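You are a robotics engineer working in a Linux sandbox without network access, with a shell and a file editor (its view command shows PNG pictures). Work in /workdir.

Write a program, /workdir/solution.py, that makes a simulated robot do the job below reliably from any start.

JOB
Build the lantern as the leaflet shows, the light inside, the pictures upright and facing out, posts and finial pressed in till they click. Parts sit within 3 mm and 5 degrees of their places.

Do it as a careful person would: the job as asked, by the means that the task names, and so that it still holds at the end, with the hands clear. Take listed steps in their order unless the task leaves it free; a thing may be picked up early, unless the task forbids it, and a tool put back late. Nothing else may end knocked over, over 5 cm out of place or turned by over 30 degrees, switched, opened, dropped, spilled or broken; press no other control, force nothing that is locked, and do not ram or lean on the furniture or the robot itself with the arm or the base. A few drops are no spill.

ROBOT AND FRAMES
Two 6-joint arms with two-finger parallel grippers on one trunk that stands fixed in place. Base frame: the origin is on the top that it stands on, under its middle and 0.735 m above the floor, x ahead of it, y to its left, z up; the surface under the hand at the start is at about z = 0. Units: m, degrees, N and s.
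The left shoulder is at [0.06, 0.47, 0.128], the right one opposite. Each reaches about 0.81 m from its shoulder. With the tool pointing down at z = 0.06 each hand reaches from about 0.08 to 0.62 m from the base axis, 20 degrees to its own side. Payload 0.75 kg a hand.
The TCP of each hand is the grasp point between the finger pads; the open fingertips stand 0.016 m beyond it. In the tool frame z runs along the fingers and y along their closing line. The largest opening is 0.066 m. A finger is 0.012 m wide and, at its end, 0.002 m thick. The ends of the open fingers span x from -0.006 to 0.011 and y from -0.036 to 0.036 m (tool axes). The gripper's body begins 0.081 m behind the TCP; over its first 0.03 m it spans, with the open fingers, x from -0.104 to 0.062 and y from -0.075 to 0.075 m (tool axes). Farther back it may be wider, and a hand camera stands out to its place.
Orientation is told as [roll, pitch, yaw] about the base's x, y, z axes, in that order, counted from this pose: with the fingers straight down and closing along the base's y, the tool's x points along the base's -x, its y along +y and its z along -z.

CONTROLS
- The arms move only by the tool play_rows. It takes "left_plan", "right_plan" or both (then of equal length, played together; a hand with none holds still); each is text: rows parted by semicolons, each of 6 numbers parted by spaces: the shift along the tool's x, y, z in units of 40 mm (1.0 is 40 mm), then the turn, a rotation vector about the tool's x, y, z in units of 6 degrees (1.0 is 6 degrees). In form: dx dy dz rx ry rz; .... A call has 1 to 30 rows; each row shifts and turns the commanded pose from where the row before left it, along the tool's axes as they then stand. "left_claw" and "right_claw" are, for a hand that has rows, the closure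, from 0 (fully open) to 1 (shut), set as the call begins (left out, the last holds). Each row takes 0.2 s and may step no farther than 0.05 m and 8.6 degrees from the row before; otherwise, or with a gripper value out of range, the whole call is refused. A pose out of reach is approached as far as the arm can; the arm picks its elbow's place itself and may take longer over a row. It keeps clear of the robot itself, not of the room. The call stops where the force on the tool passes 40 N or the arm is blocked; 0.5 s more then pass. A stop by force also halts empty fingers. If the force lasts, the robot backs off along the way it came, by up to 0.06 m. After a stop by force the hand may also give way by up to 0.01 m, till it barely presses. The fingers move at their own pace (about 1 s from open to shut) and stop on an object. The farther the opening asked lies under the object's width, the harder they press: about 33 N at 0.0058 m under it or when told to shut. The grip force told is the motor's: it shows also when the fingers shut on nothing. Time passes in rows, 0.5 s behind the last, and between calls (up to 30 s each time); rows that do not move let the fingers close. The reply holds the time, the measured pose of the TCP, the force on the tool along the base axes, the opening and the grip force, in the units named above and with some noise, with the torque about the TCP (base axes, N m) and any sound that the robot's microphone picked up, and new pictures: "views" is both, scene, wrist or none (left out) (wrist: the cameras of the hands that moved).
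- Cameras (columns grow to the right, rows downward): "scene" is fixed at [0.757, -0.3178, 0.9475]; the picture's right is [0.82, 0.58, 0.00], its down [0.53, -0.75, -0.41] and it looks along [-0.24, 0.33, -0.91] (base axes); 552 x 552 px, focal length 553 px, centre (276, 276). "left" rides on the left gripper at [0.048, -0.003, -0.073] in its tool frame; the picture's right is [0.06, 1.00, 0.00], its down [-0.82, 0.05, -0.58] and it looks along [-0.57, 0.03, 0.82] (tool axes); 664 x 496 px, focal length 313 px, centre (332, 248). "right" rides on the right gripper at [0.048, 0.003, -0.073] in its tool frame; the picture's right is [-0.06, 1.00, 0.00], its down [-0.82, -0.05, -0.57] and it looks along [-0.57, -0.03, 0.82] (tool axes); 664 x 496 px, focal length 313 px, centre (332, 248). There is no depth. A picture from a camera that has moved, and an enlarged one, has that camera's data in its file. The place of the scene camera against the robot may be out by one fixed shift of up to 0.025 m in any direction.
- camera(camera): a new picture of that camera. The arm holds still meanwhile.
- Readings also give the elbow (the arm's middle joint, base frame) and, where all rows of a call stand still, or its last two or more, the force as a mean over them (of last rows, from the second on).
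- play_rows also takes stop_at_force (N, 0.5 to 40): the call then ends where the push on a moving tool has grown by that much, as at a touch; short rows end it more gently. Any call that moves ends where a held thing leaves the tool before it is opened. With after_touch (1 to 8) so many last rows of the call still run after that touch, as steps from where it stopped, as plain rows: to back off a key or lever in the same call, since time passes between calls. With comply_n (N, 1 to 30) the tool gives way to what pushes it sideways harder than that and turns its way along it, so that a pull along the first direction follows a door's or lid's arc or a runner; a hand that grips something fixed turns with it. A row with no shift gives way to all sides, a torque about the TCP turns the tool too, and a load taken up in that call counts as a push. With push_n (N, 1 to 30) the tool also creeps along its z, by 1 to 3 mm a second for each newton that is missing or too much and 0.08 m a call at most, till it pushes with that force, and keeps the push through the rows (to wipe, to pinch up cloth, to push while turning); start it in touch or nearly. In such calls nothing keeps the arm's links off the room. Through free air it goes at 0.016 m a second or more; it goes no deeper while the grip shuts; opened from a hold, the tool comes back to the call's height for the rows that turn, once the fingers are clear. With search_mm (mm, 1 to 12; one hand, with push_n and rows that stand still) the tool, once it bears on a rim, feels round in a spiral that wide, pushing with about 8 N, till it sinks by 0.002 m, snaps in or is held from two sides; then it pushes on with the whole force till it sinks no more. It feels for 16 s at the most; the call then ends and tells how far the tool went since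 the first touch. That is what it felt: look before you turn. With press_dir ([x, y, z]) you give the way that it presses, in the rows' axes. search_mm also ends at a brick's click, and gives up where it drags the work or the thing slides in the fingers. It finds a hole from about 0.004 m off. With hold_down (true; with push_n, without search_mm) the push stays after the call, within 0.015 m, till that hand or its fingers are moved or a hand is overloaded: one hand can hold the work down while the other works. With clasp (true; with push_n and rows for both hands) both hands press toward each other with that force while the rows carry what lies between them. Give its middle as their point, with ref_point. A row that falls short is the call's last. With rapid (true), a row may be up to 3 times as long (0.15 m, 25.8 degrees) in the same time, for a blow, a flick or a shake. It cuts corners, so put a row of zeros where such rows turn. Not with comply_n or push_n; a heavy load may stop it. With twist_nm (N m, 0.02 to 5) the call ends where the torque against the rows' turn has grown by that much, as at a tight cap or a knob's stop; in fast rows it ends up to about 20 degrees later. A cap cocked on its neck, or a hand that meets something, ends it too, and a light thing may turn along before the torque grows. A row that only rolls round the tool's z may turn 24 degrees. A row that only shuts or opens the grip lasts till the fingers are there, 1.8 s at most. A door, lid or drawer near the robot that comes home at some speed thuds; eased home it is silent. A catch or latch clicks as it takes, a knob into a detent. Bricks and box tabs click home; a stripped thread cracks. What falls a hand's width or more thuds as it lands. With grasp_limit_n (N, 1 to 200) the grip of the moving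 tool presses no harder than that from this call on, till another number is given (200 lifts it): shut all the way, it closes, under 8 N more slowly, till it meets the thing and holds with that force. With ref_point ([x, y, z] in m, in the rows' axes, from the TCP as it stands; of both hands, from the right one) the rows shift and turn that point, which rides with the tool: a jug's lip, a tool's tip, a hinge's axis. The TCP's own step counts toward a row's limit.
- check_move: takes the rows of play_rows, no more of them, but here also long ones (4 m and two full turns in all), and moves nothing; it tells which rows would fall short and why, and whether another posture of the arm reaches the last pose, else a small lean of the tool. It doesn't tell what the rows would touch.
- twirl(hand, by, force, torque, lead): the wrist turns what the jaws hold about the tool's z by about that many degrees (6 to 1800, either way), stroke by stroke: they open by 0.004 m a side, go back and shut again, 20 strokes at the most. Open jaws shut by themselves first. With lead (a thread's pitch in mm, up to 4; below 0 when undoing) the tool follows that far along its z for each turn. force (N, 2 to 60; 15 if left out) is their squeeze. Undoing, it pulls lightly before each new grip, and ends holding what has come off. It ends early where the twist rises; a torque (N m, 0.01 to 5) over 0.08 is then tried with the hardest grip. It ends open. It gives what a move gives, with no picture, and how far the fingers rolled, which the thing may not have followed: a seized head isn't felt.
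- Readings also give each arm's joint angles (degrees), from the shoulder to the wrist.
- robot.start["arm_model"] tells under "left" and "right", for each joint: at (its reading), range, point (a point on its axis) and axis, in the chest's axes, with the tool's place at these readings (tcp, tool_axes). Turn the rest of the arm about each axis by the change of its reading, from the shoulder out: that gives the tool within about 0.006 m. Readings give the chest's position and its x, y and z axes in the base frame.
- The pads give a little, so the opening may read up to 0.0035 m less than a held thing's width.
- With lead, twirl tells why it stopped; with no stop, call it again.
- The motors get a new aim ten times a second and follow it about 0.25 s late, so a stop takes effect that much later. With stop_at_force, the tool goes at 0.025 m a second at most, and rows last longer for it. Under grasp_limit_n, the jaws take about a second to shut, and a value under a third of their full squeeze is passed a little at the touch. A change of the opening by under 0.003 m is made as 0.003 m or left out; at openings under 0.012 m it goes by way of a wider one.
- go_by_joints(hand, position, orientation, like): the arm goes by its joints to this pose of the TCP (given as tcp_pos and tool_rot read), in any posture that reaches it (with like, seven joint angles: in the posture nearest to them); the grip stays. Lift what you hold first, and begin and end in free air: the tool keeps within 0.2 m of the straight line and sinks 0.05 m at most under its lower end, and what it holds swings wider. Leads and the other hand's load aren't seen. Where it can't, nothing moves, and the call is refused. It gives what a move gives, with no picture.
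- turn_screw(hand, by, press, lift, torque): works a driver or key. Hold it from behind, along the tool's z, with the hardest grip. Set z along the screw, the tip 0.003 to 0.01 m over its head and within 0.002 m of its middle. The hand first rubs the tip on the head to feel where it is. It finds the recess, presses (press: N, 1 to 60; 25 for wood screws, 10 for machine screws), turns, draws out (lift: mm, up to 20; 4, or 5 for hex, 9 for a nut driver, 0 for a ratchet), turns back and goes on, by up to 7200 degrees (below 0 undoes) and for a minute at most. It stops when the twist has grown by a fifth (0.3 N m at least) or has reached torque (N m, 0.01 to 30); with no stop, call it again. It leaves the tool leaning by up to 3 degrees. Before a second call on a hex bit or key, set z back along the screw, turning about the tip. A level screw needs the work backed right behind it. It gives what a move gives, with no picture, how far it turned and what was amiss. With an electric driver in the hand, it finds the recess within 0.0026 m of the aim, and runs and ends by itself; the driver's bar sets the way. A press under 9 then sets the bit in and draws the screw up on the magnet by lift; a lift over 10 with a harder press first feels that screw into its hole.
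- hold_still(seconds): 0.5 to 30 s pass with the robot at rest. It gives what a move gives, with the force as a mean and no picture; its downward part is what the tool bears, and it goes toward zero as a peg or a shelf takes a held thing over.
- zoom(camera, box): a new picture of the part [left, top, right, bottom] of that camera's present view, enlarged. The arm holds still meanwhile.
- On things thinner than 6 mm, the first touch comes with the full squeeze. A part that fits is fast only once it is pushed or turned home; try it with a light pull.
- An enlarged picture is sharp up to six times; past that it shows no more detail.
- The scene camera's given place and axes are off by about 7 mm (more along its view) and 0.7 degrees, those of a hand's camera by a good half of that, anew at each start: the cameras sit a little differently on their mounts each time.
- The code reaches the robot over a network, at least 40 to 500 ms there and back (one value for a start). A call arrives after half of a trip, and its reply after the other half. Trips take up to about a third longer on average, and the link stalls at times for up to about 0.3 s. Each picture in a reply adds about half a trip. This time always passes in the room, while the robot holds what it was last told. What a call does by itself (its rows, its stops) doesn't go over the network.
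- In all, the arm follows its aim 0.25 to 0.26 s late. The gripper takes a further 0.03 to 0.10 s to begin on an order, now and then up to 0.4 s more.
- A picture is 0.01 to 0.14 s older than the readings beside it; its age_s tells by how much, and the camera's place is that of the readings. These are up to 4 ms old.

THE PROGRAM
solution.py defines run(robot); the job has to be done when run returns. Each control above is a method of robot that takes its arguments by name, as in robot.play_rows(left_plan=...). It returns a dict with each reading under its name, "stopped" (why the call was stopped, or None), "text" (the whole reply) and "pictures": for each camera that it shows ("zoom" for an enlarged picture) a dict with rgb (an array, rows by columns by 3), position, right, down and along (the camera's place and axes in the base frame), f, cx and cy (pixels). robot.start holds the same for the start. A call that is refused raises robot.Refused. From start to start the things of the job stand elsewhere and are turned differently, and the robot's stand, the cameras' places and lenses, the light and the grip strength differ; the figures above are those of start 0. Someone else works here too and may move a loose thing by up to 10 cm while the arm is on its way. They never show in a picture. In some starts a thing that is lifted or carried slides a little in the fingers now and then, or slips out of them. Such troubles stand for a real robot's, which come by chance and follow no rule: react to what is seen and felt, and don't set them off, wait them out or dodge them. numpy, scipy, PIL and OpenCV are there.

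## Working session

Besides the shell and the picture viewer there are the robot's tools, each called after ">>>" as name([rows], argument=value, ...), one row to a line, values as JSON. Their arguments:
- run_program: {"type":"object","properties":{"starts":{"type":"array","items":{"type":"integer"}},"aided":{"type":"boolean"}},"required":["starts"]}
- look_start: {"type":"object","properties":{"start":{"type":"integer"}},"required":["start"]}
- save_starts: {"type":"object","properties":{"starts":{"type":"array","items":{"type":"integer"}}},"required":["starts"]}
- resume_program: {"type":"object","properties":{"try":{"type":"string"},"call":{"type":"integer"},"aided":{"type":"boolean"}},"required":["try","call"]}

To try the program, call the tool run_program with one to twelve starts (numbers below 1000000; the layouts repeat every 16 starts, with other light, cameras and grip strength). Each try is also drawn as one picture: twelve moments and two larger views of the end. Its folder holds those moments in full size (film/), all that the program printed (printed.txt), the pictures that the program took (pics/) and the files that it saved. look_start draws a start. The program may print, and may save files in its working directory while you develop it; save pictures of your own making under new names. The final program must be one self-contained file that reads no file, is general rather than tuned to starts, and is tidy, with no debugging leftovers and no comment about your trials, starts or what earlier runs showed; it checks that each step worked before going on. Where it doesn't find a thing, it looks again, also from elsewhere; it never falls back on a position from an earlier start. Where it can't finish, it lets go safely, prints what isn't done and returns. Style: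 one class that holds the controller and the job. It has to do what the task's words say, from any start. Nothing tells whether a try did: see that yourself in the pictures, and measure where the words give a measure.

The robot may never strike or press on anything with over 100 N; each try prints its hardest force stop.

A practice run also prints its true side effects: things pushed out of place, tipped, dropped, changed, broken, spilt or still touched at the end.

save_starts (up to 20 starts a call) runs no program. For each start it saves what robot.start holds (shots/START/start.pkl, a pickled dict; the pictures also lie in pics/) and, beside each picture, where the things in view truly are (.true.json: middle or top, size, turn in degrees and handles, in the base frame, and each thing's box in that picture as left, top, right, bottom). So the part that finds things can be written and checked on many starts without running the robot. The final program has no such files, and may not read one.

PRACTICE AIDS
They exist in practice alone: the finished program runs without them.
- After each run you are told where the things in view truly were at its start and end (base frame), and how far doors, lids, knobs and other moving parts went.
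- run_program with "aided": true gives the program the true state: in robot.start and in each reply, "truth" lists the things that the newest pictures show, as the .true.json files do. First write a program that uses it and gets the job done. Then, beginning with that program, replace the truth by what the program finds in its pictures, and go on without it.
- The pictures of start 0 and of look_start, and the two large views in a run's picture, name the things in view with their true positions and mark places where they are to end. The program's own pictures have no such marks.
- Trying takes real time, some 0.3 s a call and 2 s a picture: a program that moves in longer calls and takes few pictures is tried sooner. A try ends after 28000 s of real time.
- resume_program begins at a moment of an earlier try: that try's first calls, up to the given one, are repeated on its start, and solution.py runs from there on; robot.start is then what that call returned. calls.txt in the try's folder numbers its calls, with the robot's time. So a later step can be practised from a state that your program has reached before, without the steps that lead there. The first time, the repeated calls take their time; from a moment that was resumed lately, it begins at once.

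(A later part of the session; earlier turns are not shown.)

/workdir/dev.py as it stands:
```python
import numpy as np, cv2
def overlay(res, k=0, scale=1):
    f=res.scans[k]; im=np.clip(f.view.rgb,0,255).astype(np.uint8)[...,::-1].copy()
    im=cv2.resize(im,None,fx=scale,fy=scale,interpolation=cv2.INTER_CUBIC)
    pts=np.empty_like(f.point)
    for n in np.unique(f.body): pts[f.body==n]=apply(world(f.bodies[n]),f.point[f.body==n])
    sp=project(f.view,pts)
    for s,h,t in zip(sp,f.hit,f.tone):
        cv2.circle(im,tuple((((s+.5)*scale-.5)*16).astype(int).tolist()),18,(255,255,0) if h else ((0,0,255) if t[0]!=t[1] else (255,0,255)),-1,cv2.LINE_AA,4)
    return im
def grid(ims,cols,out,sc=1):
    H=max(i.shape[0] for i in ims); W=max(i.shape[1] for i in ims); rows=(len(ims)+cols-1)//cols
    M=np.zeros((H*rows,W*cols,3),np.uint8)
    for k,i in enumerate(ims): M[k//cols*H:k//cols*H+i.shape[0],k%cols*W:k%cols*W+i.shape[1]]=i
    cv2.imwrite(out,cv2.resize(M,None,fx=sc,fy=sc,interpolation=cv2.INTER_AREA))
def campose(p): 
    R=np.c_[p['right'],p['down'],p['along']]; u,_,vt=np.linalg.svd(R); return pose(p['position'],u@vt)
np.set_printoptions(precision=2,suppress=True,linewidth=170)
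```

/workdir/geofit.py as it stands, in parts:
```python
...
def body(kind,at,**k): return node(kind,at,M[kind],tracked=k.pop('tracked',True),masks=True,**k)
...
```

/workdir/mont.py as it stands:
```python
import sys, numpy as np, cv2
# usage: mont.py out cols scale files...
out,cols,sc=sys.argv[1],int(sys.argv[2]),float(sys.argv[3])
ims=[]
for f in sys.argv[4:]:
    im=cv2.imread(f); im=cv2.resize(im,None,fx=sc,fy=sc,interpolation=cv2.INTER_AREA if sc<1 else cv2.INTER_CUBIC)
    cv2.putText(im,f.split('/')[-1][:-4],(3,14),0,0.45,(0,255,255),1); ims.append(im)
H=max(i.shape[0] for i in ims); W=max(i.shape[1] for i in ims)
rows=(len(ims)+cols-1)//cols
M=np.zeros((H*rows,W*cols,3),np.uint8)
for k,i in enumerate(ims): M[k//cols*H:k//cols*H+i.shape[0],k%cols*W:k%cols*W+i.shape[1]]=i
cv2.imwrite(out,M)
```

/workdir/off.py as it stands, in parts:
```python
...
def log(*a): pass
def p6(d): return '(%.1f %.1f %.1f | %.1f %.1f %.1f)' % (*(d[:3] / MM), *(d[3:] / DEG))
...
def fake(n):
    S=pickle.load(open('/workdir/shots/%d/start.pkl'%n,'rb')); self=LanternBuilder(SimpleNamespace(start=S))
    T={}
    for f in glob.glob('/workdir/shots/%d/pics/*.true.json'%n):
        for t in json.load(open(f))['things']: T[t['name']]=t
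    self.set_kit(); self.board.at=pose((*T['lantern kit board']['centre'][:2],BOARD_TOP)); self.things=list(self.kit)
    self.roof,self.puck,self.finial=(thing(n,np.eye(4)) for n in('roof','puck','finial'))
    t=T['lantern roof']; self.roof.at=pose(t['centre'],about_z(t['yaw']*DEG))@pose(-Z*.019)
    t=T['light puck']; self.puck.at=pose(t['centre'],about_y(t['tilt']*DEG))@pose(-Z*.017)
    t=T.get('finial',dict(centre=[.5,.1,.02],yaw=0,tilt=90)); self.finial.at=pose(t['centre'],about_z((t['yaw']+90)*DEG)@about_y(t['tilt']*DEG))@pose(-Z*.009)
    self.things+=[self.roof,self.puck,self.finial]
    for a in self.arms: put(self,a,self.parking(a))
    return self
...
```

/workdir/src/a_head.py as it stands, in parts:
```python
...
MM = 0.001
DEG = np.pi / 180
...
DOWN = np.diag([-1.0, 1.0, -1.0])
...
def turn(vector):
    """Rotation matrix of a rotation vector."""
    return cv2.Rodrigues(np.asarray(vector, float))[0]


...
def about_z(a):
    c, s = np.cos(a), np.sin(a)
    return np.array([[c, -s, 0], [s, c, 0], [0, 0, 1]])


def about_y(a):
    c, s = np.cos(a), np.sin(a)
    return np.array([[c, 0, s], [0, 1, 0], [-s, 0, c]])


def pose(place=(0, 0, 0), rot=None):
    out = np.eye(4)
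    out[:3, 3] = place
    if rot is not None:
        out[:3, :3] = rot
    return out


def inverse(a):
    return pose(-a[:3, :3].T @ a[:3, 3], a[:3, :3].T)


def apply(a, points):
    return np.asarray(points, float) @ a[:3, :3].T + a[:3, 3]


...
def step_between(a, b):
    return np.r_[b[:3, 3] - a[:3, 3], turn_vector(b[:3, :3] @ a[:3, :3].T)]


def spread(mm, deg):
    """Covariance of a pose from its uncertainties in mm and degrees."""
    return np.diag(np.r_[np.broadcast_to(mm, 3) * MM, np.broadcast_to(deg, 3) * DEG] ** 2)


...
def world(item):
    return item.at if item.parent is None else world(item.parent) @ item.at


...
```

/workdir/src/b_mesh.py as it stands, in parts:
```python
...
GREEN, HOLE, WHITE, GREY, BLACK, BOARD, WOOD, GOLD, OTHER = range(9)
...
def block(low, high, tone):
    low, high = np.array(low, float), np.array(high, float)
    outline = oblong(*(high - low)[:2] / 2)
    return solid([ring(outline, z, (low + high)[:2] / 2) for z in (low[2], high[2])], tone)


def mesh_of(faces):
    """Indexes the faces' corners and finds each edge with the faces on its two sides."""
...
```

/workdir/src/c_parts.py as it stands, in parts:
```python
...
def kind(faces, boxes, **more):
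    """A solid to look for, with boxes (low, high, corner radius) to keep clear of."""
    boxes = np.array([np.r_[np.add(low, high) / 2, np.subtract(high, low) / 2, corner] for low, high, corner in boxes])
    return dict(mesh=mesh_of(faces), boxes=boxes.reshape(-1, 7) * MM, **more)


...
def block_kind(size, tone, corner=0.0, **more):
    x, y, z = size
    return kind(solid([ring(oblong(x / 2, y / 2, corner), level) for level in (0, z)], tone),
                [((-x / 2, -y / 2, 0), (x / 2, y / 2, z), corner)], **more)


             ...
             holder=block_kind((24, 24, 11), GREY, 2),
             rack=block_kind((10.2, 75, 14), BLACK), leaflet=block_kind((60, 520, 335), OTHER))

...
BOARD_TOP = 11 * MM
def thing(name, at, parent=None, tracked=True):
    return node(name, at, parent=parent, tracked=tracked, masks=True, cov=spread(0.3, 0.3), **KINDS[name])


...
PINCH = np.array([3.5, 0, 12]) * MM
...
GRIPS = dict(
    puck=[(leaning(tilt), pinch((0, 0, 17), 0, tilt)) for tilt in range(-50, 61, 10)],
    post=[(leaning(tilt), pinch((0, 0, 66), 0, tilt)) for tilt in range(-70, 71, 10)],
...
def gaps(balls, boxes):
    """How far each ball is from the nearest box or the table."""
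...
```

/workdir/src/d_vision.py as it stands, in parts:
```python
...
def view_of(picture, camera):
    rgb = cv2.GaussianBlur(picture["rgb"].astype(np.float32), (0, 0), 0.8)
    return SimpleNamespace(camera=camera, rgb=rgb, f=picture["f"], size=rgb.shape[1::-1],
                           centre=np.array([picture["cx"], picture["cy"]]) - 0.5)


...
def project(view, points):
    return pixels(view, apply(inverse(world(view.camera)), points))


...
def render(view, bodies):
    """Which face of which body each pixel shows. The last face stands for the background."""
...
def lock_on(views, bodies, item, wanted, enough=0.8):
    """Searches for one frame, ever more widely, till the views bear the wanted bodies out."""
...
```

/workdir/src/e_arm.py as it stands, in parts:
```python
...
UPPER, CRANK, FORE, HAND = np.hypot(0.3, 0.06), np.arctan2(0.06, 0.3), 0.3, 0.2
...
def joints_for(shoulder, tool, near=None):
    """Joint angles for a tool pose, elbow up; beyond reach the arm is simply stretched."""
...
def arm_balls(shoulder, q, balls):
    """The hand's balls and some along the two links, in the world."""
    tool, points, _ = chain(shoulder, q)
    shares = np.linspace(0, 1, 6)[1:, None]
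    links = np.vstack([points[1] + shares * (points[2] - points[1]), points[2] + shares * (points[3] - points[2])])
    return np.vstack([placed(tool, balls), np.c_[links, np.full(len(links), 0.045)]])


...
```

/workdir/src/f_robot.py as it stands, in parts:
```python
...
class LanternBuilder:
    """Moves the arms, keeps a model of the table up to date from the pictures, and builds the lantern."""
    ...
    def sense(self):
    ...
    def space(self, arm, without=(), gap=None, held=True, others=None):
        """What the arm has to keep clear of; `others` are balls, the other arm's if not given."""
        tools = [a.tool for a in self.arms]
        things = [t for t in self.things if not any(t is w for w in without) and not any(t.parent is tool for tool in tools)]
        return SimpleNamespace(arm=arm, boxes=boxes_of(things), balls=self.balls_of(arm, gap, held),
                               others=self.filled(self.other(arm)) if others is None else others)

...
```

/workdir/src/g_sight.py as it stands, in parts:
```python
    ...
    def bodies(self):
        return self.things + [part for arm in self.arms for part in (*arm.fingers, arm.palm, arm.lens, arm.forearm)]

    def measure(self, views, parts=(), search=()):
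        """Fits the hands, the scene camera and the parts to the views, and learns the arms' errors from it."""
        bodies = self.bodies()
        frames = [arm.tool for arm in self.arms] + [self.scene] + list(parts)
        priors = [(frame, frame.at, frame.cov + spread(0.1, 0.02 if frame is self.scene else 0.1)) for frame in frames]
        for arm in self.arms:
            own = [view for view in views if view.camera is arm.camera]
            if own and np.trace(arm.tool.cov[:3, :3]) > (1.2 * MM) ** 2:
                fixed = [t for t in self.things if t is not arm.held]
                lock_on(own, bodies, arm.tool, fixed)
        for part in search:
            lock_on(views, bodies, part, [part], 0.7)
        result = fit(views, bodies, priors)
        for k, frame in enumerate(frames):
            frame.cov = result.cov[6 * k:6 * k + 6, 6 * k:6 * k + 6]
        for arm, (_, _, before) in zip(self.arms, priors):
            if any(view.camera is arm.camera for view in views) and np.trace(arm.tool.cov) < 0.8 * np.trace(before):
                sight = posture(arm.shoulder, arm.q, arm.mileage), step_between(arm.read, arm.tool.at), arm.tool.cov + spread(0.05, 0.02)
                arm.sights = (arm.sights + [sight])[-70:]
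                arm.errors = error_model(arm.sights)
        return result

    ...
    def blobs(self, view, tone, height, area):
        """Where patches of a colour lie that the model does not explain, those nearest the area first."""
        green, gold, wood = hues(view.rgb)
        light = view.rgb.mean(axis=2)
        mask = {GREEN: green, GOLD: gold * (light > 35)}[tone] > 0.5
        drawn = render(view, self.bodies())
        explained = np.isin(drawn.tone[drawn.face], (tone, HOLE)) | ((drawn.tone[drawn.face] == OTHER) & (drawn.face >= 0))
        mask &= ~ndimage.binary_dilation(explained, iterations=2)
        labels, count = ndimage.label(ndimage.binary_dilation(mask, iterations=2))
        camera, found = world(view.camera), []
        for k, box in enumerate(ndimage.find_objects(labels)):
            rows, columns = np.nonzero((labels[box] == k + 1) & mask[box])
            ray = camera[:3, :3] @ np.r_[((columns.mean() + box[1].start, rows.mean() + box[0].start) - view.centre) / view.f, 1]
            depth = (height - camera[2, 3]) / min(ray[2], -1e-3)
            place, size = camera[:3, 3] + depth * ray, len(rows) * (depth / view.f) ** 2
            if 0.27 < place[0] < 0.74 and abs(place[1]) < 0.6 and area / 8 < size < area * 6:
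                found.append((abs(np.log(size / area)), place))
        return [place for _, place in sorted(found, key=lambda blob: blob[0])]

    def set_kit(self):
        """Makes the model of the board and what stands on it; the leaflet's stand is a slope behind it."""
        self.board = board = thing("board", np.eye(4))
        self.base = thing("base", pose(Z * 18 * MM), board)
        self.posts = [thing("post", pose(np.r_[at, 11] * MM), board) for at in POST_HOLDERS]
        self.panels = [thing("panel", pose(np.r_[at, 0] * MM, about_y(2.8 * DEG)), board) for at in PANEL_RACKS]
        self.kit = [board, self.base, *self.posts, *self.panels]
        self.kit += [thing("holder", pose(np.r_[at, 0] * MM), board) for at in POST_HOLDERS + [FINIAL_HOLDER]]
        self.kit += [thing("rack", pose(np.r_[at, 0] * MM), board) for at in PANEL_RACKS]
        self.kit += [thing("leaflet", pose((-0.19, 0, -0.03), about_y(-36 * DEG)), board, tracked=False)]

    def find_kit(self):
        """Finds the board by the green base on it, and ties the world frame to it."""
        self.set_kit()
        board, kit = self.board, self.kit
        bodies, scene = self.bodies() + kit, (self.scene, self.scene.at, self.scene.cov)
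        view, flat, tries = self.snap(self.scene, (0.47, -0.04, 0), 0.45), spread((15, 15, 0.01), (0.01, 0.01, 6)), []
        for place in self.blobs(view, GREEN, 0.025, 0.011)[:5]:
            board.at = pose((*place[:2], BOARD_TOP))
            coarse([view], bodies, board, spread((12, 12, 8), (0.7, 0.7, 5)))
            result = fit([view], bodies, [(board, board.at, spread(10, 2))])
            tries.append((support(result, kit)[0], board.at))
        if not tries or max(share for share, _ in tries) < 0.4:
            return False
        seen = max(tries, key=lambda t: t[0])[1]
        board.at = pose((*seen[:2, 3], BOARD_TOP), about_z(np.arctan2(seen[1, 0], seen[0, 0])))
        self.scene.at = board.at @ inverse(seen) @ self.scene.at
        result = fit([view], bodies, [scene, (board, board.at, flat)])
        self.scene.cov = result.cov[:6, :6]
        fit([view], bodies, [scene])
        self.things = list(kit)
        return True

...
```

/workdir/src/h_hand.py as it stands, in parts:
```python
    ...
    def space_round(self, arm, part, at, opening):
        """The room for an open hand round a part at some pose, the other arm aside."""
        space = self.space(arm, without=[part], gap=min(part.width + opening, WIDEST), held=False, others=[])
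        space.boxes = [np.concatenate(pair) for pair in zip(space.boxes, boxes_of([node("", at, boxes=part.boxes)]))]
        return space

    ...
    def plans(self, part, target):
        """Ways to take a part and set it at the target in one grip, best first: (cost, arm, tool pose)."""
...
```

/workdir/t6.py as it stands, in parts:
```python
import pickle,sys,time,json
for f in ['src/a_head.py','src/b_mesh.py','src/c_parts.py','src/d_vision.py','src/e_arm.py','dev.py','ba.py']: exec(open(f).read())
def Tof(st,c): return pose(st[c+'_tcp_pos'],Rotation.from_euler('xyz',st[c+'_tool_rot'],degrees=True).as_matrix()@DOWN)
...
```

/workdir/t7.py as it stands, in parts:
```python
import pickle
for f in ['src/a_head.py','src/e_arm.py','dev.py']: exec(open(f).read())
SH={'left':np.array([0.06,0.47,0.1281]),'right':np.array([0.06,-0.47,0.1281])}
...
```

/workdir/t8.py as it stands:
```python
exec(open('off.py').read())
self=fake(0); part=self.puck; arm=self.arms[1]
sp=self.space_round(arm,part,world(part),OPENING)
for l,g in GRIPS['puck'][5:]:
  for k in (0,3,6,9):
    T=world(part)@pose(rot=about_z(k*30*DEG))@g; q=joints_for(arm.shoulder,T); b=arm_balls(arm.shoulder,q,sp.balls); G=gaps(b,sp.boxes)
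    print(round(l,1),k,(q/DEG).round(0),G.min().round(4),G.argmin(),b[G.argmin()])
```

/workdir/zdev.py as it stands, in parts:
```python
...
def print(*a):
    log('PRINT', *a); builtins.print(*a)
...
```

```bash
cd /workdir && sed -i "2s#.*#open('/tmp/all.py','w').write(''.join(open(f).read() for f in sorted(glob.glob('/workdir/src/*.py')))); exec(compile(open('/tmp/all.py').read(),'/tmp/all.py','exec'))#" off.py && python3 t8.py | head -30
```

```text
0.0 0 [ 38.  69.  11.   0. 100.  38.] -0.0128 91 [ 0.2  -0.36  0.16  0.04]
0.0 3 [ 38.  69.  11.   0. 100. -52.] -0.0141 91 [ 0.2  -0.36  0.16  0.04]
0.0 6 [  38.   69.   11.    0.  100. -142.] -0.0139 91 [ 0.2  -0.36  0.16  0.04]
0.0 9 [ 38.  69.  11.   0. 100. 128.] -0.0126 91 [ 0.2  -0.36  0.16  0.04]
0.0 0 [ 36.  70.  11.   6. 107.  37.] -0.0107 9 [ 0.51 -0.08  0.02  0.  ]
0.0 3 [ 40.  70.  11.  -8. 105. -51.] -0.0216 91 [ 0.2  -0.35  0.16  0.04]
0.0 6 [  40.   69.   11.   -6.   92. -141.] -0.0197 91 [ 0.2  -0.35  0.16  0.04]
0.0 9 [ 35.  69.  11.   8.  94. 126.] -0.0084 84 [ 0.56 -0.19  0.14  0.03]
0.2 0 [ 34.  71.  11.  12. 114.  37.] -0.012 10 [ 0.49 -0.1   0.02  0.  ]
0.2 3 [ 43.  71.  11. -16. 111. -51.] -0.0281 91 [ 0.19 -0.35  0.15  0.04]
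0.2 6 [  42.   69.   11.  -13.   84. -138.] -0.0262 91 [ 0.19 -0.35  0.16  0.04]
0.2 9 [ 32.  70.  11.  17.  88. 123.] -0.0246 83 [ 0.56 -0.2   0.12  0.03]
0.4 0 [ 33.  72.  11.  18. 121.  39.] -0.0188 68 [ 0.48 -0.19  0.08  0.01]
0.4 3 [ 45.  72.  11. -23. 116. -52.] -0.033 91 [ 0.19 -0.34  0.15  0.04]
0.4 6 [  44.   54.   44.  -24.   61. -128.] -0.0148 91 [ 0.18 -0.35  0.2   0.04]
0.4 9 [ 29.  65.  23.  26.  77. 117.] -0.0276 83 [ 0.57 -0.2   0.1   0.03]
0.6 0 [ 31.  74.  11.  25. 127.  41.] -0.0116 57 [ 0.47 -0.2   0.04  0.01]
0.6 3 [ 46.  74.  11. -31. 122. -54.] -0.0371 91 [ 0.19 -0.34  0.14  0.04]
0.6 6 [  47.   50.   57.  -38.   50. -114.] -0.0143 91 [ 0.17 -0.35  0.22  0.04]
0.6 9 [ 27.  58.  41.  39.  66. 105.] -0.0212 83 [ 0.57 -0.21  0.07  0.03]
1.0 0 [ 30.  76.  11.  32. 133.  44.] -0.0187 83 [ 0.57 -0.17  0.04  0.03]
1.0 3 [ 48.  76.  11. -40. 126. -57.] -0.0403 91 [ 0.18 -0.33  0.14  0.04]
1.0 6 [ 49.  48.  66. -57.  44. -96.] -0.0169 91 [ 0.16 -0.35  0.22  0.04]
1.0 9 [25. 57. 49. 53. 61. 93.] -0.0161 83 [ 0.57 -0.22  0.05  0.03]
1.4 0 [ 30.  78.  11.  41. 139.  49.] -0.0311 83 [ 0.56 -0.18  0.02  0.03]
1.4 3 [ 49.  78.  11. -49. 131. -61.] -0.0437 83 [ 0.47 -0.05  0.02  0.03]
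1.4 6 [ 50.  49.  72. -77.  43. -76.] -0.0424 83 [ 0.43 -0.06  0.02  0.03]
1.4 9 [23. 57. 54. 67. 60. 81.] -0.025 83 [ 0.57 -0.22  0.02  0.03]
```

```bash
cd /workdir && python3 - <<'E'
import json,glob
for n in range(16):
    T={}
    for f in glob.glob('shots/%d/pics/*.true.json'%n):
        for t in json.load(open(f))['things']: T[t['name']]=t
    l=T.get('leaflet'); print(n,T['lantern kit board']['centre'][1],l['centre'],l['size'],l['yaw'],'| puck',T['light puck']['centre'],T['light puck']['tilt'],'fin',T.get('finial',{}).get('centre'),T.get('finial',{}).get('yaw'),T.get('finial',{}).get('tilt'))
E
python3 mont.py v/a.png 6 0.6 shots/{0,1,2,3,4,5,6,7,8,9,10,11,12,13,14,15}/pics/000_scene.png
```

```text
0 -0.07 [0.2, -0.1, 0.133] [0.41, 0.193, 0.265] 90.0 | puck [0.58, -0.067, 0.028] 0 fin [0.479, 0.244, 0.012] 75.0 68
1 -0.12 [0.186, -0.109, 0.133] [0.41, 0.193, 0.265] 91.0 | puck [0.647, 0.041, 0.017] 0 fin [0.431, -0.218, 0.02] -33.0 90
2 -0.07 [0.166, -0.08, 0.133] [0.41, 0.193, 0.265] 92.0 | puck [0.638, -0.032, 0.023] 19 fin [0.337, 0.089, 0.02] -74.0 90
3 -0.07 [0.174, -0.084, 0.133] [0.41, 0.193, 0.265] 88.0 | puck [0.592, -0.068, 0.028] 0 fin [0.393, 0.225, 0.02] 132.0 90Traceback (most recent call last):
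  File "<stdin>", line 6, in <module>
KeyError: 'lantern kit board'
```

View /workdir/v/a.png

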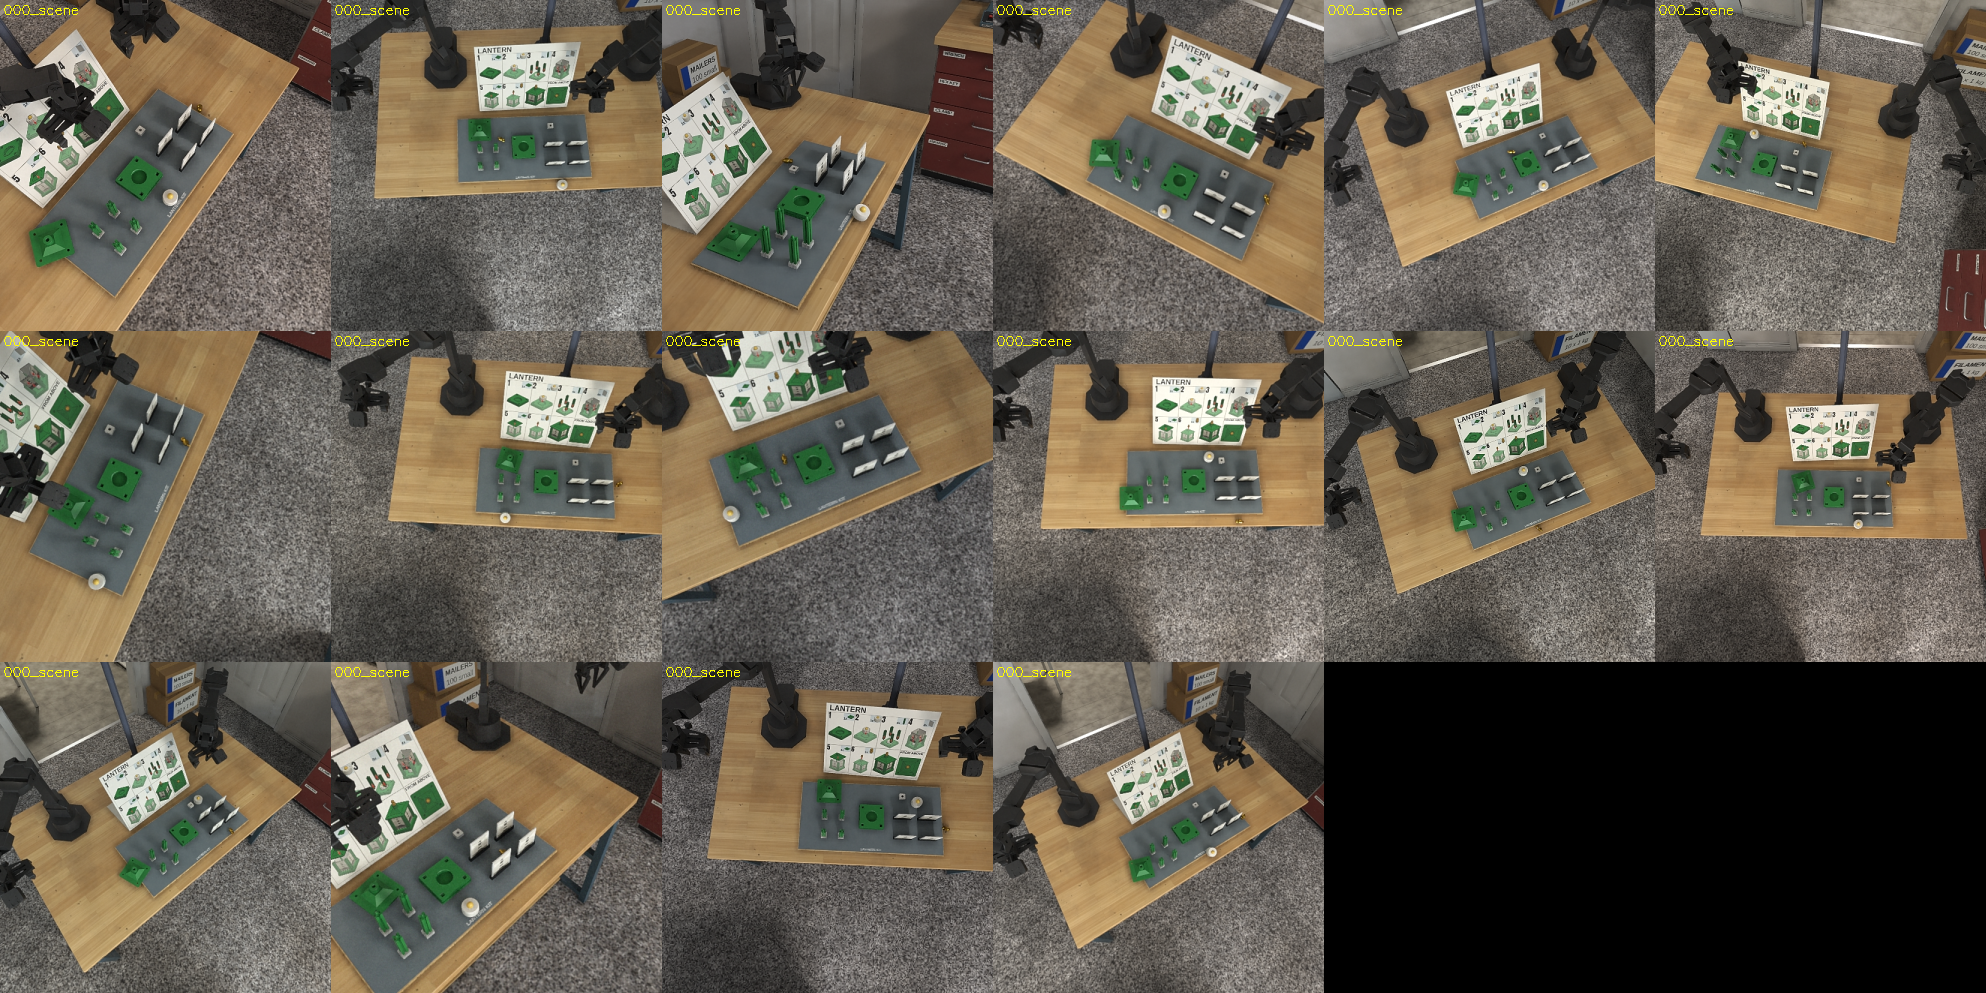

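```bash
cd /workdir && sed -i "s/T\['lantern kit board'\]/T['lantern base']/" off.py && python3 - <<'E'
import json,glob
for n in range(16):
    T={}
    for f in glob.glob('shots/%d/pics/*.true.json'%n):
        for t in json.load(open(f))['things']: T[t['name']]=t
    l=T.get('leaflet',{}); print(n,T['lantern base']['centre'][1],l.get('centre'),l.get('yaw'),'| puck',T['light puck']['centre'],T['light puck']['tilt'],'fin',T.get('finial',{}).get('centre'),T.get('finial',{}).get('yaw'),T.get('finial',{}).get('tilt'),'roof',T['lantern roof']['centre'][:2],T['lantern roof']['yaw'])
E
```

```text
0 -0.07 [0.2, -0.1, 0.133] 90.0 | puck [0.58, -0.067, 0.028] 0 fin [0.479, 0.244, 0.012] 75.0 68 roof [0.389, -0.36] -33.0
1 -0.12 [0.186, -0.109, 0.133] 91.0 | puck [0.647, 0.041, 0.017] 0 fin [0.431, -0.218, 0.02] -33.0 90 roof [0.38, -0.315] 90.0
2 -0.07 [0.166, -0.08, 0.133] 92.0 | puck [0.638, -0.032, 0.023] 19 fin [0.337, 0.089, 0.02] -74.0 90 roof [0.38, -0.265] 90.0
3 -0.07 [0.174, -0.084, 0.133] 88.0 | puck [0.592, -0.068, 0.028] 0 fin [0.393, 0.225, 0.02] 132.0 90 roof [0.498, -0.361] -155.0Traceback (most recent call last):
  File "<stdin>", line 6, in <module>
KeyError: 'lantern base'
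```

```bash
cd /workdir && python3 - <<'E'
import json,glob
for n in range(16):
    T={}
    for f in glob.glob('shots/%d/pics/*.true.json'%n):
        for t in json.load(open(f))['things']: T[t['name']]=t
    if n==4: print(list(T), glob.glob('shots/4/pics/*'))
    g=lambda k,a:next((v.get(a) for m,v in T.items() if k in m),None)
    print(n,g('base','centre'),g('leaflet','centre'),g('leaflet','yaw'),'| puck',g('puck','centre'),g('puck','tilt'),'fin',g('finial','centre'),g('finial','yaw'),g('finial','tilt'),'roof',g('roof','centre'),g('roof','yaw'))
E
```

```text
0 [0.47, -0.07, 0.02] [0.2, -0.1, 0.133] 90.0 | puck [0.58, -0.067, 0.028] 0 fin [0.479, 0.244, 0.012] 75.0 68 roof [0.389, -0.36, 0.03] -33.0
1 [0.47, -0.12, 0.02] [0.186, -0.109, 0.133] 91.0 | puck [0.647, 0.041, 0.017] 0 fin [0.431, -0.218, 0.02] -33.0 90 roof [0.38, -0.315, 0.03] 90.0
2 [0.47, -0.07, 0.02] [0.166, -0.08, 0.133] 92.0 | puck [0.638, -0.032, 0.023] 19 fin [0.337, 0.089, 0.02] -74.0 90 roof [0.38, -0.265, 0.03] 90.0
3 [0.47, -0.07, 0.02] [0.174, -0.084, 0.133] 88.0 | puck [0.592, -0.068, 0.028] 0 fin [0.393, 0.225, 0.02] 132.0 90 roof [0.498, -0.361, 0.03] -155.0
['light puck', 'picture panel', 'lantern roof', 'corner post', 'finial'] ['shots/4/pics/000_scene.png', 'shots/4/pics/000_left.json', 'shots/4/pics/000_left.png', 'shots/4/pics/000_scene.json', 'shots/4/pics/000_scene.true.json', 'shots/4/pics/000_right.true.json', 'shots/4/pics/000_right.png', 'shots/4/pics/000_left.true.json', 'shots/4/pics/000_right.json']
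4 None None None | puck [0.595, 0.002, 0.028] 0 fin [0.39, -0.06, 0.02] -25.0 90 roof [0.452, -0.312, 0.03] -33.0
5 [0.47, -0.12, 0.02] [0.174, -0.099, 0.133] 89.0 | puck [0.333, -0.216, 0.028] 0 fin [0.322, 0.038, 0.02] 127.0 90 roof [0.38, -0.315, 0.03] 90.0
6 [0.47, 0.03, 0.02] [0.177, 0.01, 0.133] 88.0 | puck [0.538, -0.259, 0.028] 0 fin [0.601, 0.217, 0.02] 65.0 90 roof [0.373, -0.098, 0.03] -95.0
7 [0.47, -0.07, 0.02] [0.185, -0.066, 0.133] 86.0 | puck [0.638, -0.24, 0.023] 19 fin [0.462, 0.254, 0.009] 36.0 90 roof [0.376, -0.231, 0.03] 75.0
8 [0.47, -0.07, 0.02] [0.162, -0.059, 0.133] 89.0 | puck [0.522, -0.355, 0.028] 0 fin [0.421, -0.149, 0.02] -98.0 90 roof [0.38, -0.265, 0.03] 90.0
9 [0.47, -0.07, 0.02] [0.194, -0.042, 0.133] 88.0 | puck [0.359, 0.003, 0.028] 0 fin [0.652, 0.122, 0.009] 174.0 90 roof [0.543, -0.346, 0.03] 2.0
10 [0.47, -0.07, 0.02] [0.179, -0.045, 0.133] 89.0 | puck [0.356, -0.009, 0.028] 0 fin [0.641, -0.054, 0.009] 120.0 90 roof [0.469, -0.359, 0.03] 172.0
11 [0.47, -0.02, 0.02] [0.165, -0.039, 0.133] 93.0 | puck [0.606, 0.1, 0.028] 0 fin [0.393, 0.263, 0.02] -65.0 90 roof [0.388, -0.181, 0.03] -72.0
12 [0.47, -0.07, 0.02] [0.187, -0.064, 0.133] 93.0 | puck [0.376, 0.109, 0.028] 0 fin [0.609, 0.111, 0.02] -106.0 90 roof [0.479, -0.364, 0.03] -70.0
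13 [0.47, -0.07, 0.02] [0.18, -0.089, 0.133] 91.0 | puck [0.582, -0.079, 0.028] 0 fin [0.526, 0.107, 0.02] -78.0 90 roof [0.374, -0.223, 0.03] 10.0
14 [0.47, -0.07, 0.02] [0.187, -0.071, 0.133] 87.0 | puck [0.399, 0.12, 0.028] 0 fin [0.505, 0.242, 0.011] 94.0 110 roof [0.362, -0.251, 0.03] 1.0
15 [0.47, -0.07, 0.02] [0.178, -0.08, 0.133] 95.0 | puck [0.631, -0.028, 0.024] 27 fin [0.561, 0.225, 0.02] -155.0 90 roof [0.522, -0.352, 0.03] -16.0
```

```bash
cd /workdir && cat > sub.py <<'E'
def sub(f,a,b):
    f='/workdir/'+f; s=open(f).read(); assert s.count(a)==1,(f,s.count(a),a); open(f,'w').write(s.replace(a,b))
def between(f,a,b,new):
    f='/workdir/'+f; s=open(f).read(); i=s.index(a); j=s.index(b,i+1) if b else len(s); open(f,'w').write(s[:i]+new+s[j:])
E
python3 - <<'E'
from sub import *
sub('src/c_parts.py',"leaflet=block_kind((60, 520, 335), OTHER))","\n             leaflet=kind(block((-4, -205, 0), (0, 205, 322), WHITE), [((-50, -212, 0), (5, 212, 330), 0)]))")
sub('src/g_sight.py','''        self.kit += [thing("leaflet", pose((-0.19, 0, -0.03), about_y(-36 * DEG)), board, tracked=False)]
''','''        self.leaflet = thing("leaflet", pose((-0.195, 0, -BOARD_TOP), about_y(-35 * DEG)), board)
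''')
sub('src/g_sight.py','''        self.things = list(kit)
''','''        self.leaflet.cov = spread((15, 20, 1), (0.2, 0.5, 3))
        self.things = kit + [self.leaflet]
        if lock_on([view], self.bodies(), self.leaflet, [self.leaflet], 0.7) < 0.4:
            self.leaflet.boxes = self.leaflet.boxes + (0.015, 0, 0, 0.015, 0.03, 0, 0)
        self.leaflet.tracked = False
''')
sub('src/g_sight.py',"(0.47, -0.04, 0), 0.45)","(0.38, -0.04, 0), 0.45)")
sub('src/g_sight.py',"(drawn.tone[drawn.face] == OTHER) & (drawn.face >= 0))","drawn.body[drawn.face] == leaflet)")
sub('src/g_sight.py',"        drawn = render(view, self.bodies())\n","        bodies = self.bodies()\n        drawn, leaflet = render(view, bodies), next((k for k, b in enumerate(bodies) if b.name == \"leaflet\"), -2)\n")
sub('src/e_arm.py',"np.full(len(links), 0.045)","np.full(len(links), 0.037)")
sub('off.py',"    self.set_kit();","    T.setdefault('lantern base',dict(centre=[.47,-.02,0])); self.set_kit();")
sub('off.py',"self.things=list(self.kit)","self.things=self.kit+[self.leaflet]\n    if 'leaflet' in T: self.leaflet.at=inverse(self.board.at)@pose((*T['leaflet']['centre'][:2],0),about_z((T['leaflet']['yaw']-90)*DEG))@pose(X*.094,about_y(-35*DEG))")
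E
cat > t8.py <<'E'
exec(open('off.py').read())
for n in range(16):
    self=fake(n); tr=world(self.leaflet); 
    me=LanternBuilder(self.robot); me.snap=lambda c,*a: view_of(me.robot.start['pictures']['scene'],c); ok=me.find_kit()
    print(n,ok,p6(step_between(self.leaflet.at,me.leaflet.at)),p6(step_between(self.board.at,me.board.at)),end=' ')
    t=time.time()
    for part,target in ((self.puck,world(self.base)@pose(-Z*.01)),(self.roof,world(self.base)@pose(Z*.08)),(self.finial,world(self.base)@pose(Z*.1173))):
        P=self.plans(part,target); print(part.name,len(P),*[(round(float(p[0]),1),p[1].name[0],round(np.arccos(-p[2][2,2])/DEG*np.sign(p[2][2,0]))) for p in P[:1]],end=' ')
    print('%.1f'%(time.time()-t))
E
python3 t8.py
```

```text
0 True (-23.7 8.5 -0.0 | -0.0 -0.1 -3.6) (4.9 7.7 0.0 | 0.0 0.0 0.9) puck 0 roof 44 (1.5, 'r', 30) finial 0 1.0
1 True (33.5 0.5 0.3 | 0.0 0.4 -0.5) (12.0 6.4 -0.0 | -0.0 -0.0 0.0) puck 0 roof 55 (1.2, 'r', 10) finial 0 1.0
2 True (-0.2 9.2 -0.1 | 0.0 0.7 -0.3) (-0.7 1.6 0.0 | 0.0 0.0 1.1) puck 0 roof 44 (1.5, 'r', 30) finial 7 (2.9, 'l', -20) 1.1
3 True (33.5 1.6 -0.9 | 0.1 0.3 -0.3) (17.7 -1.2 -0.0 | 0.0 0.0 0.5) puck 0 roof 44 (1.5, 'r', 30) finial 11 (1.5, 'l', -42) 1.2
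4 True (43.6 -38.3 -0.1 | -0.1 0.7 -4.3) (22.9 -6.7 0.0 | 0.0 -0.0 0.9) puck 0 roof 34 (1.9, 'r', 40) finial 0 0.9
5 True (33.2 3.8 -0.5 | 0.1 0.2 -0.5) (7.9 -11.4 -0.0 | -0.0 -0.0 0.2) puck 5 (2.1, 'r', 0) roof 57 (1.2, 'r', 10) finial 7 (2.8, 'r', -30) 2.0
6 True (0.6 8.7 0.3 | -0.1 0.8 0.1) (18.1 -9.5 0.0 | -0.0 0.0 -0.1) puck 1 (6.4, 'r', 20) roof 44 (1.9, 'l', 40) finial 0 1.4
7 True (33.1 -3.5 0.2 | 0.0 0.6 -0.4) (-6.2 7.5 -0.0 | 0.0 -0.0 0.5) puck 0 roof 44 (1.5, 'r', 30) finial 10 (3.3, 'l', -20) 1.2
8 True (0.6 -1.4 0.0 | 0.0 0.0 -0.8) (-9.1 13.6 -0.0 | 0.0 0.0 -0.1) puck 5 (2.5, 'r', 10) roof 44 (1.5, 'r', 30) finial 0 1.7
9 True (33.6 -1.9 0.3 | 0.0 0.6 -0.2) (-13.2 -0.5 -0.0 | 0.0 -0.0 -0.5) puck 5 (2.5, 'r', 10) roof 44 (1.5, 'r', 30) finial 0 1.7
10 True (30.0 -1.3 -0.3 | -0.1 1.1 0.2) (17.1 -4.6 0.0 | 0.0 -0.0 -0.3) puck 5 (2.5, 'r', 10) roof 44 (1.5, 'r', 30) finial 0 1.9
11 True (34.5 1.0 0.0 | -0.0 0.2 -0.2) (3.9 -6.4 -0.0 | 0.0 -0.0 0.5) puck 0 roof 40 (1.9, 'r', 40) finial 6 (2.8, 'l', -20) 1.1
12 True (31.3 -3.5 -0.2 | -0.1 0.7 -0.7) (-8.3 -6.4 -0.0 | 0.0 -0.0 -0.7) puck 0 roof 45 (1.5, 'r', 30) finial 0 1.5
13 True (6.9 -2.8 -1.2 | -0.1 0.6 -2.9) (-9.3 -2.0 0.0 | 0.0 0.0 -0.3) puck 0 roof 43 (1.5, 'r', 30) finial 0 1.0
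14 True (32.3 -1.8 -0.4 | -0.0 0.6 -0.1) (-13.9 -2.1 -0.0 | 0.0 0.0 -0.1) puck 0 roof 43 (1.5, 'r', 30) finial 0 1.5
15 True (31.7 -1.9 0.0 | -0.1 0.6 -0.6) (-9.7 14.5 -0.0 | 0.0 -0.0 -0.5) puck 0 roof 44 (1.5, 'r', 30) finial 2 (7.8, 'l', 0) 0.9
```

```bash
cd /workdir && sed -i 's/pinch((0, 0, 17), 0, tilt)/pinch((0, 0, 19), 0, tilt)/' src/c_parts.py && cat > t9.py <<'E'
exec(open('off.py').read())
D=[]
for n in (1,3,5,7,9,10,11,12,14,15):
    self=fake(n); me=LanternBuilder(self.robot); v=view_of(me.robot.start['pictures']['scene'],me.scene); me.snap=lambda c,*a:v; me.find_kit(); D.append((self,me,v))
for L in (280,290,300,310):
  for tilt in (20,25,30,35):
    R=[]
    for self,me,v in D:
        lf=me.leaflet; lf.tracked=True; lf.mesh=mesh_of(block((-4,-205,0),(0,205,L),WHITE)); lf.at=pose(self.leaflet.at[:3,3],self.leaflet.at[:3,:3]@about_y((35-tilt)*DEG)); e=lf.at
        s=lock_on([v],me.bodies(),lf,[lf],.5); R.append(np.r_[s,step_between(e,lf.at)[:3]/MM])
    print(L,tilt,np.mean(R,0),np.std(R,0))
E
python3 t9.py; sed -i 's/pose(-Z\*.01))/pose(-Z*.008))/' t8.py; python3 t8.py | sed 's/(.*) puck/puck/'
```

```text
280 20 [ 0.77  1.17 -0.13 -0.17] [0.08 0.64 4.61 0.08]
280 25 [ 0.97  0.86 -0.18  0.38] [0.02 0.6  2.08 0.16]
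280 30 [ 0.93 -3.78  1.04  0.28] [ 0.06 11.33  4.29  0.33]
280 35 [ 0.81 -8.72  0.36  0.21] [ 0.05 10.24  3.56  0.29]
290 20 [ 0.8  -3.56 -0.42  0.21] [ 0.07 13.49  3.73  0.28]
290 25 [ 0.93  1.16 -0.69 -0.3 ] [0.03 0.6  2.46 0.29]
290 30 [ 0.84 -9.4   2.29  0.44] [0.05 7.07 5.53 0.6 ]
290 35 [ 0.95 -0.08  0.95  1.32] [0.04 0.98 2.91 0.4 ]
300 20 [0.88 1.04 0.06 0.06] [0.04 0.72 6.06 0.2 ]
300 25 [  0.79 -15.72   0.12   1.06] [0.05 2.46 1.28 0.54]
300 30 [0.98 0.92 0.13 1.69] [0.02 0.61 1.07 0.76]
300 35 [ 0.95  1.99 -0.07 -0.55] [0.02 0.65 1.33 0.39]
310 20 [ 0.82 -7.99 -0.49 -0.33] [ 0.07 11.18  3.12  0.33]
310 25 [ 1.    0.75 -0.22  1.01] [0.   0.65 1.91 0.29]
310 30 [ 1.    1.92  0.12 -0.16] [0.   0.7  1.23 0.38]
310 35 [ 0.9  18.78 -0.44  0.29] [0.04 1.98 1.51 0.36]
0 True puck 5 (1.6, 'r', 30) roof 44 (1.5, 'r', 30) finial 0 1.3
1 True puck 0 roof 55 (1.2, 'r', 10) finial 0 1.2
2 True puck 0 roof 44 (1.5, 'r', 30) finial 7 (2.9, 'l', -20) 1.4
3 True puck 5 (1.9, 'r', 40) roof 44 (1.5, 'r', 30) finial 11 (1.5, 'l', -42) 1.6
4 True puck 3 (3.1, 'r', 40) roof 34 (1.9, 'r', 40) finial 0 1.1
5 True puck 13 (0.8, 'r', 10) roof 57 (1.2, 'r', 10) finial 7 (2.8, 'r', -30) 2.4
6 True puck 6 (1.4, 'r', 30) roof 44 (1.9, 'l', 40) finial 0 1.6
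7 True puck 3 (2.8, 'r', 25) roof 44 (1.5, 'r', 30) finial 10 (3.3, 'l', -20) 1.4
8 True puck 11 (0.8, 'r', 10) roof 44 (1.5, 'r', 30) finial 0 1.9
9 True puck 17 (0.8, 'r', 10) roof 44 (1.5, 'r', 30) finial 0 2.0
10 True puck 17 (0.8, 'r', 10) roof 44 (1.5, 'r', 30) finial 0 2.2
11 True puck 0 roof 40 (1.9, 'r', 40) finial 6 (2.8, 'l', -20) 1.1
12 True puck 12 (1.7, 'r', 40) roof 45 (1.5, 'r', 30) finial 0 1.8
13 True puck 5 (1.4, 'r', 30) roof 43 (1.5, 'r', 30) finial 0 1.2
14 True puck 11 (1.9, 'l', 40) roof 43 (1.5, 'r', 30) finial 0 1.7
15 True puck 0 roof 44 (1.5, 'r', 30) finial 2 (7.8, 'l', 0) 1.0
```

```bash
cd /workdir && python3 - <<'E'
from sub import *
sub('src/c_parts.py',"block((-4, -205, 0), (0, 205, 322), WHITE), [((-50, -212, 0), (5, 212, 330), 0)]","block((-4, -205, 0), (0, 205, 310), WHITE), [((-50, -212, 0), (4, 212, 315), 0)]")
sub('src/g_sight.py',"about_y(-35 * DEG)","about_y(-27.5 * DEG)")
sub('off.py',"pose(X*.094,about_y(-35*DEG))","pose(X*.0955,about_y(-27.5*DEG))")
E
cat > t9.py <<'E'
exec(open('off.py').read())
for n,name in ((1,'puck'),(2,'puck'),(11,'puck'),(15,'puck'),(7,'puck'),(9,'finial'),(10,'finial'),(12,'finial'),(13,'finial'),(6,'finial'),(15,'finial')):
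    self=fake(n); part=getattr(self,name)
    if n in (9,10,12,13,6,15) and name=='finial': self.things=[t for t in self.things if t.name not in('panel','post','roof','puck')]
    for arm in self.arms:
        sp=self.space_round(arm,part,world(part),.02); sp2=self.space(arm,without=[part],gap=part.width+.02,held=False,others=[]); R=[]
        for roll in (0,-12,12):
         for tilt in (range(-85,86,5) if name=='puck' else range(0,181,10)):
          for b in range(0,360,5):
            rot=about_z(b*DEG)@turn(X*roll*DEG)@about_y(tilt*DEG)@DOWN; T=world(part)@pose(Z*(.019 if name=='puck' else .006)-rot@PINCH,rot); q=joints_for(arm.shoulder,T)
            if q[2]>CRANK+15*DEG and q[1]<68*DEG and q[4]>18*DEG: R.append((round(gaps(arm_balls(arm.shoulder,q,sp2.balls),sp2.boxes).min()/MM,1),roll,tilt,b,round(np.arccos(-T[2,2])/DEG),round((q[2]-CRANK)/DEG)))
        print(n,name,arm.name,[tuple(map(float,r)) for r in sorted([r for r in R if r[1]==0])[::-1][:2]+sorted([r for r in R if r[1]])[::-1][:1]])
E
python3 t9.py
```

```text
1 puck left [(-11.7, 0.0, -40.0, 315.0, 40.0, 18.0), (-13.4, 0.0, -40.0, 320.0, 40.0, 20.0), (-3.8, -12.0, -40.0, 320.0, 41.0, 16.0)]
1 puck right [(-34.0, 0.0, 60.0, 225.0, 60.0, 23.0)]
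2 puck left [(-20.7, 0.0, -70.0, 320.0, 56.0, 23.0), (-22.3, 0.0, -70.0, 325.0, 55.0, 22.0), (-20.0, -12.0, 70.0, 150.0, 54.0, 19.0)]
2 puck right [(13.3, 0.0, -55.0, 30.0, 39.0, 19.0), (13.2, 0.0, -60.0, 30.0, 44.0, 32.0), (10.5, 12.0, -60.0, 10.0, 43.0, 24.0)]
11 puck left [(3.0, 0.0, -25.0, 350.0, 25.0, 27.0), (2.7, 0.0, -30.0, 350.0, 30.0, 37.0), (3.7, 12.0, 15.0, 185.0, 19.0, 20.0)]
11 puck right []
15 puck left [(-19.6, 0.0, 70.0, 140.0, 51.0, 21.0), (-21.1, 0.0, -75.0, 320.0, 55.0, 28.0), (-17.7, -12.0, -70.0, 325.0, 51.0, 17.0)]
15 puck right [(13.9, 0.0, -65.0, 20.0, 40.0, 23.0), (13.7, 0.0, 60.0, 205.0, 37.0, 20.0), (13.8, -12.0, -60.0, 55.0, 46.0, 19.0)]
7 puck left []
7 puck right [(13.1, 0.0, 30.0, 220.0, 19.0, 27.0), (13.1, 0.0, -30.0, 40.0, 19.0, 21.0), (12.0, 12.0, 35.0, 260.0, 32.0, 22.0)]
9 finial left [(-2.8, 0.0, 110.0, 200.0, 28.0, 19.0), (-3.2, 0.0, 120.0, 200.0, 36.0, 26.0), (-0.1, 12.0, 120.0, 190.0, 33.0, 16.0)]
9 finial right []
10 finial left []
10 finial right [(1.3, 0.0, 50.0, 180.0, 40.0, 29.0), (1.2, 0.0, 50.0, 175.0, 40.0, 30.0), (2.9, -12.0, 50.0, 180.0, 40.0, 24.0)]
12 finial left [(3.7, 0.0, 110.0, 180.0, 20.0, 28.0), (3.3, 0.0, 120.0, 180.0, 30.0, 47.0), (3.7, 12.0, 110.0, 180.0, 20.0, 22.0)]
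12 finial right []
13 finial left [(5.0, 0.0, 90.0, 180.0, 0.0, 21.0), (4.3, 0.0, 100.0, 180.0, 10.0, 38.0), (5.0, 12.0, 90.0, 180.0, 0.0, 21.0)]
13 finial right [(-6.7, 0.0, 120.0, 220.0, 48.0, 32.0), (-7.3, 0.0, 120.0, 225.0, 52.0, 37.0), (-6.6, 12.0, 120.0, 215.0, 49.0, 33.0)]
6 finial left [(4.3, 0.0, 80.0, 180.0, 10.0, 36.0), (3.7, 0.0, 70.0, 180.0, 20.0, 54.0), (4.3, 12.0, 80.0, 180.0, 10.0, 36.0)]
6 finial right []
15 finial left [(5.1, 0.0, 110.0, 175.0, 21.0, 62.0), (5.0, 0.0, 120.0, 175.0, 30.0, 71.0), (6.5, 12.0, 130.0, 170.0, 39.0, 81.0)]
15 finial right []
```

```bash
cd /workdir && cat > t10.py <<'E'
exec(open('off.py').read())
L=pickle.load(open('runs/010_start2/log.pkl','rb')); S=pickle.load(open('shots/2/start.pkl','rb'))
self=LanternBuilder(SimpleNamespace(start=S)); l,r=self.arms; ims=[]
E=[e for e in L[-7:] if e[4]]
for (n,k,st,cmd,pics),(_,_,_,_,z) in zip(E[-6::2],E[-5::2]):
    self.state.update(st); self.sense(); v=view_of(pics['left'],l.camera); vz=view_of(z['zoom'],l.camera)
    if not ims: lock_on([v],l.fingers,l.camera,l.fingers)
    r.tool.cov=spread(10,2.5); print(lock_on([vz],r.fingers,r.tool,r.fingers,.95))
    sc=4; im=cv2.resize((255*(pics['left']['rgb'][...,::-1]/255.)**.55).astype(np.uint8),None,fx=sc,fy=sc,interpolation=cv2.INTER_CUBIC)
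    def line(a,b,c):
        p=(project(v,apply(r.tool.at,np.array([a,b])*MM))+.5)*sc; cv2.line(im,*[tuple(x.astype(int).tolist()) for x in p],c,1,cv2.LINE_AA)
    def box(lo,hi,c,T=np.eye(4)):
        m=mesh_of(block(lo,hi,0))
        for a,b in m.edges: line(*apply(T,m.corners[[a,b]])/MM,c)
    box((-22,-66,-112),(24,66,-83),(0,255,255)); box((38,-9,-92),(60,9,-72),(0,255,0)); box((-21,-21,-23),(21,21,0),(255,0,255),pose((-.0825,0,-.1046),about_y(25*DEG)))
    ims.append(im[130*sc:410*sc,(215 if len(ims)<2 else 250)*sc:(470 if len(ims)<2 else 470)*sc])
grid(ims,3,'v/a.png',.65)
E
python3 t10.py
```

```text
Traceback (most recent call last):
  File "/workdir/t10.py", line 6, in <module>
    self.state.update(st); self.sense(); v=view_of(pics['left'],l.camera); vz=view_of(z['zoom'],l.camera)
                                                   ~~~~^^^^^^^^
KeyError: 'left'
```

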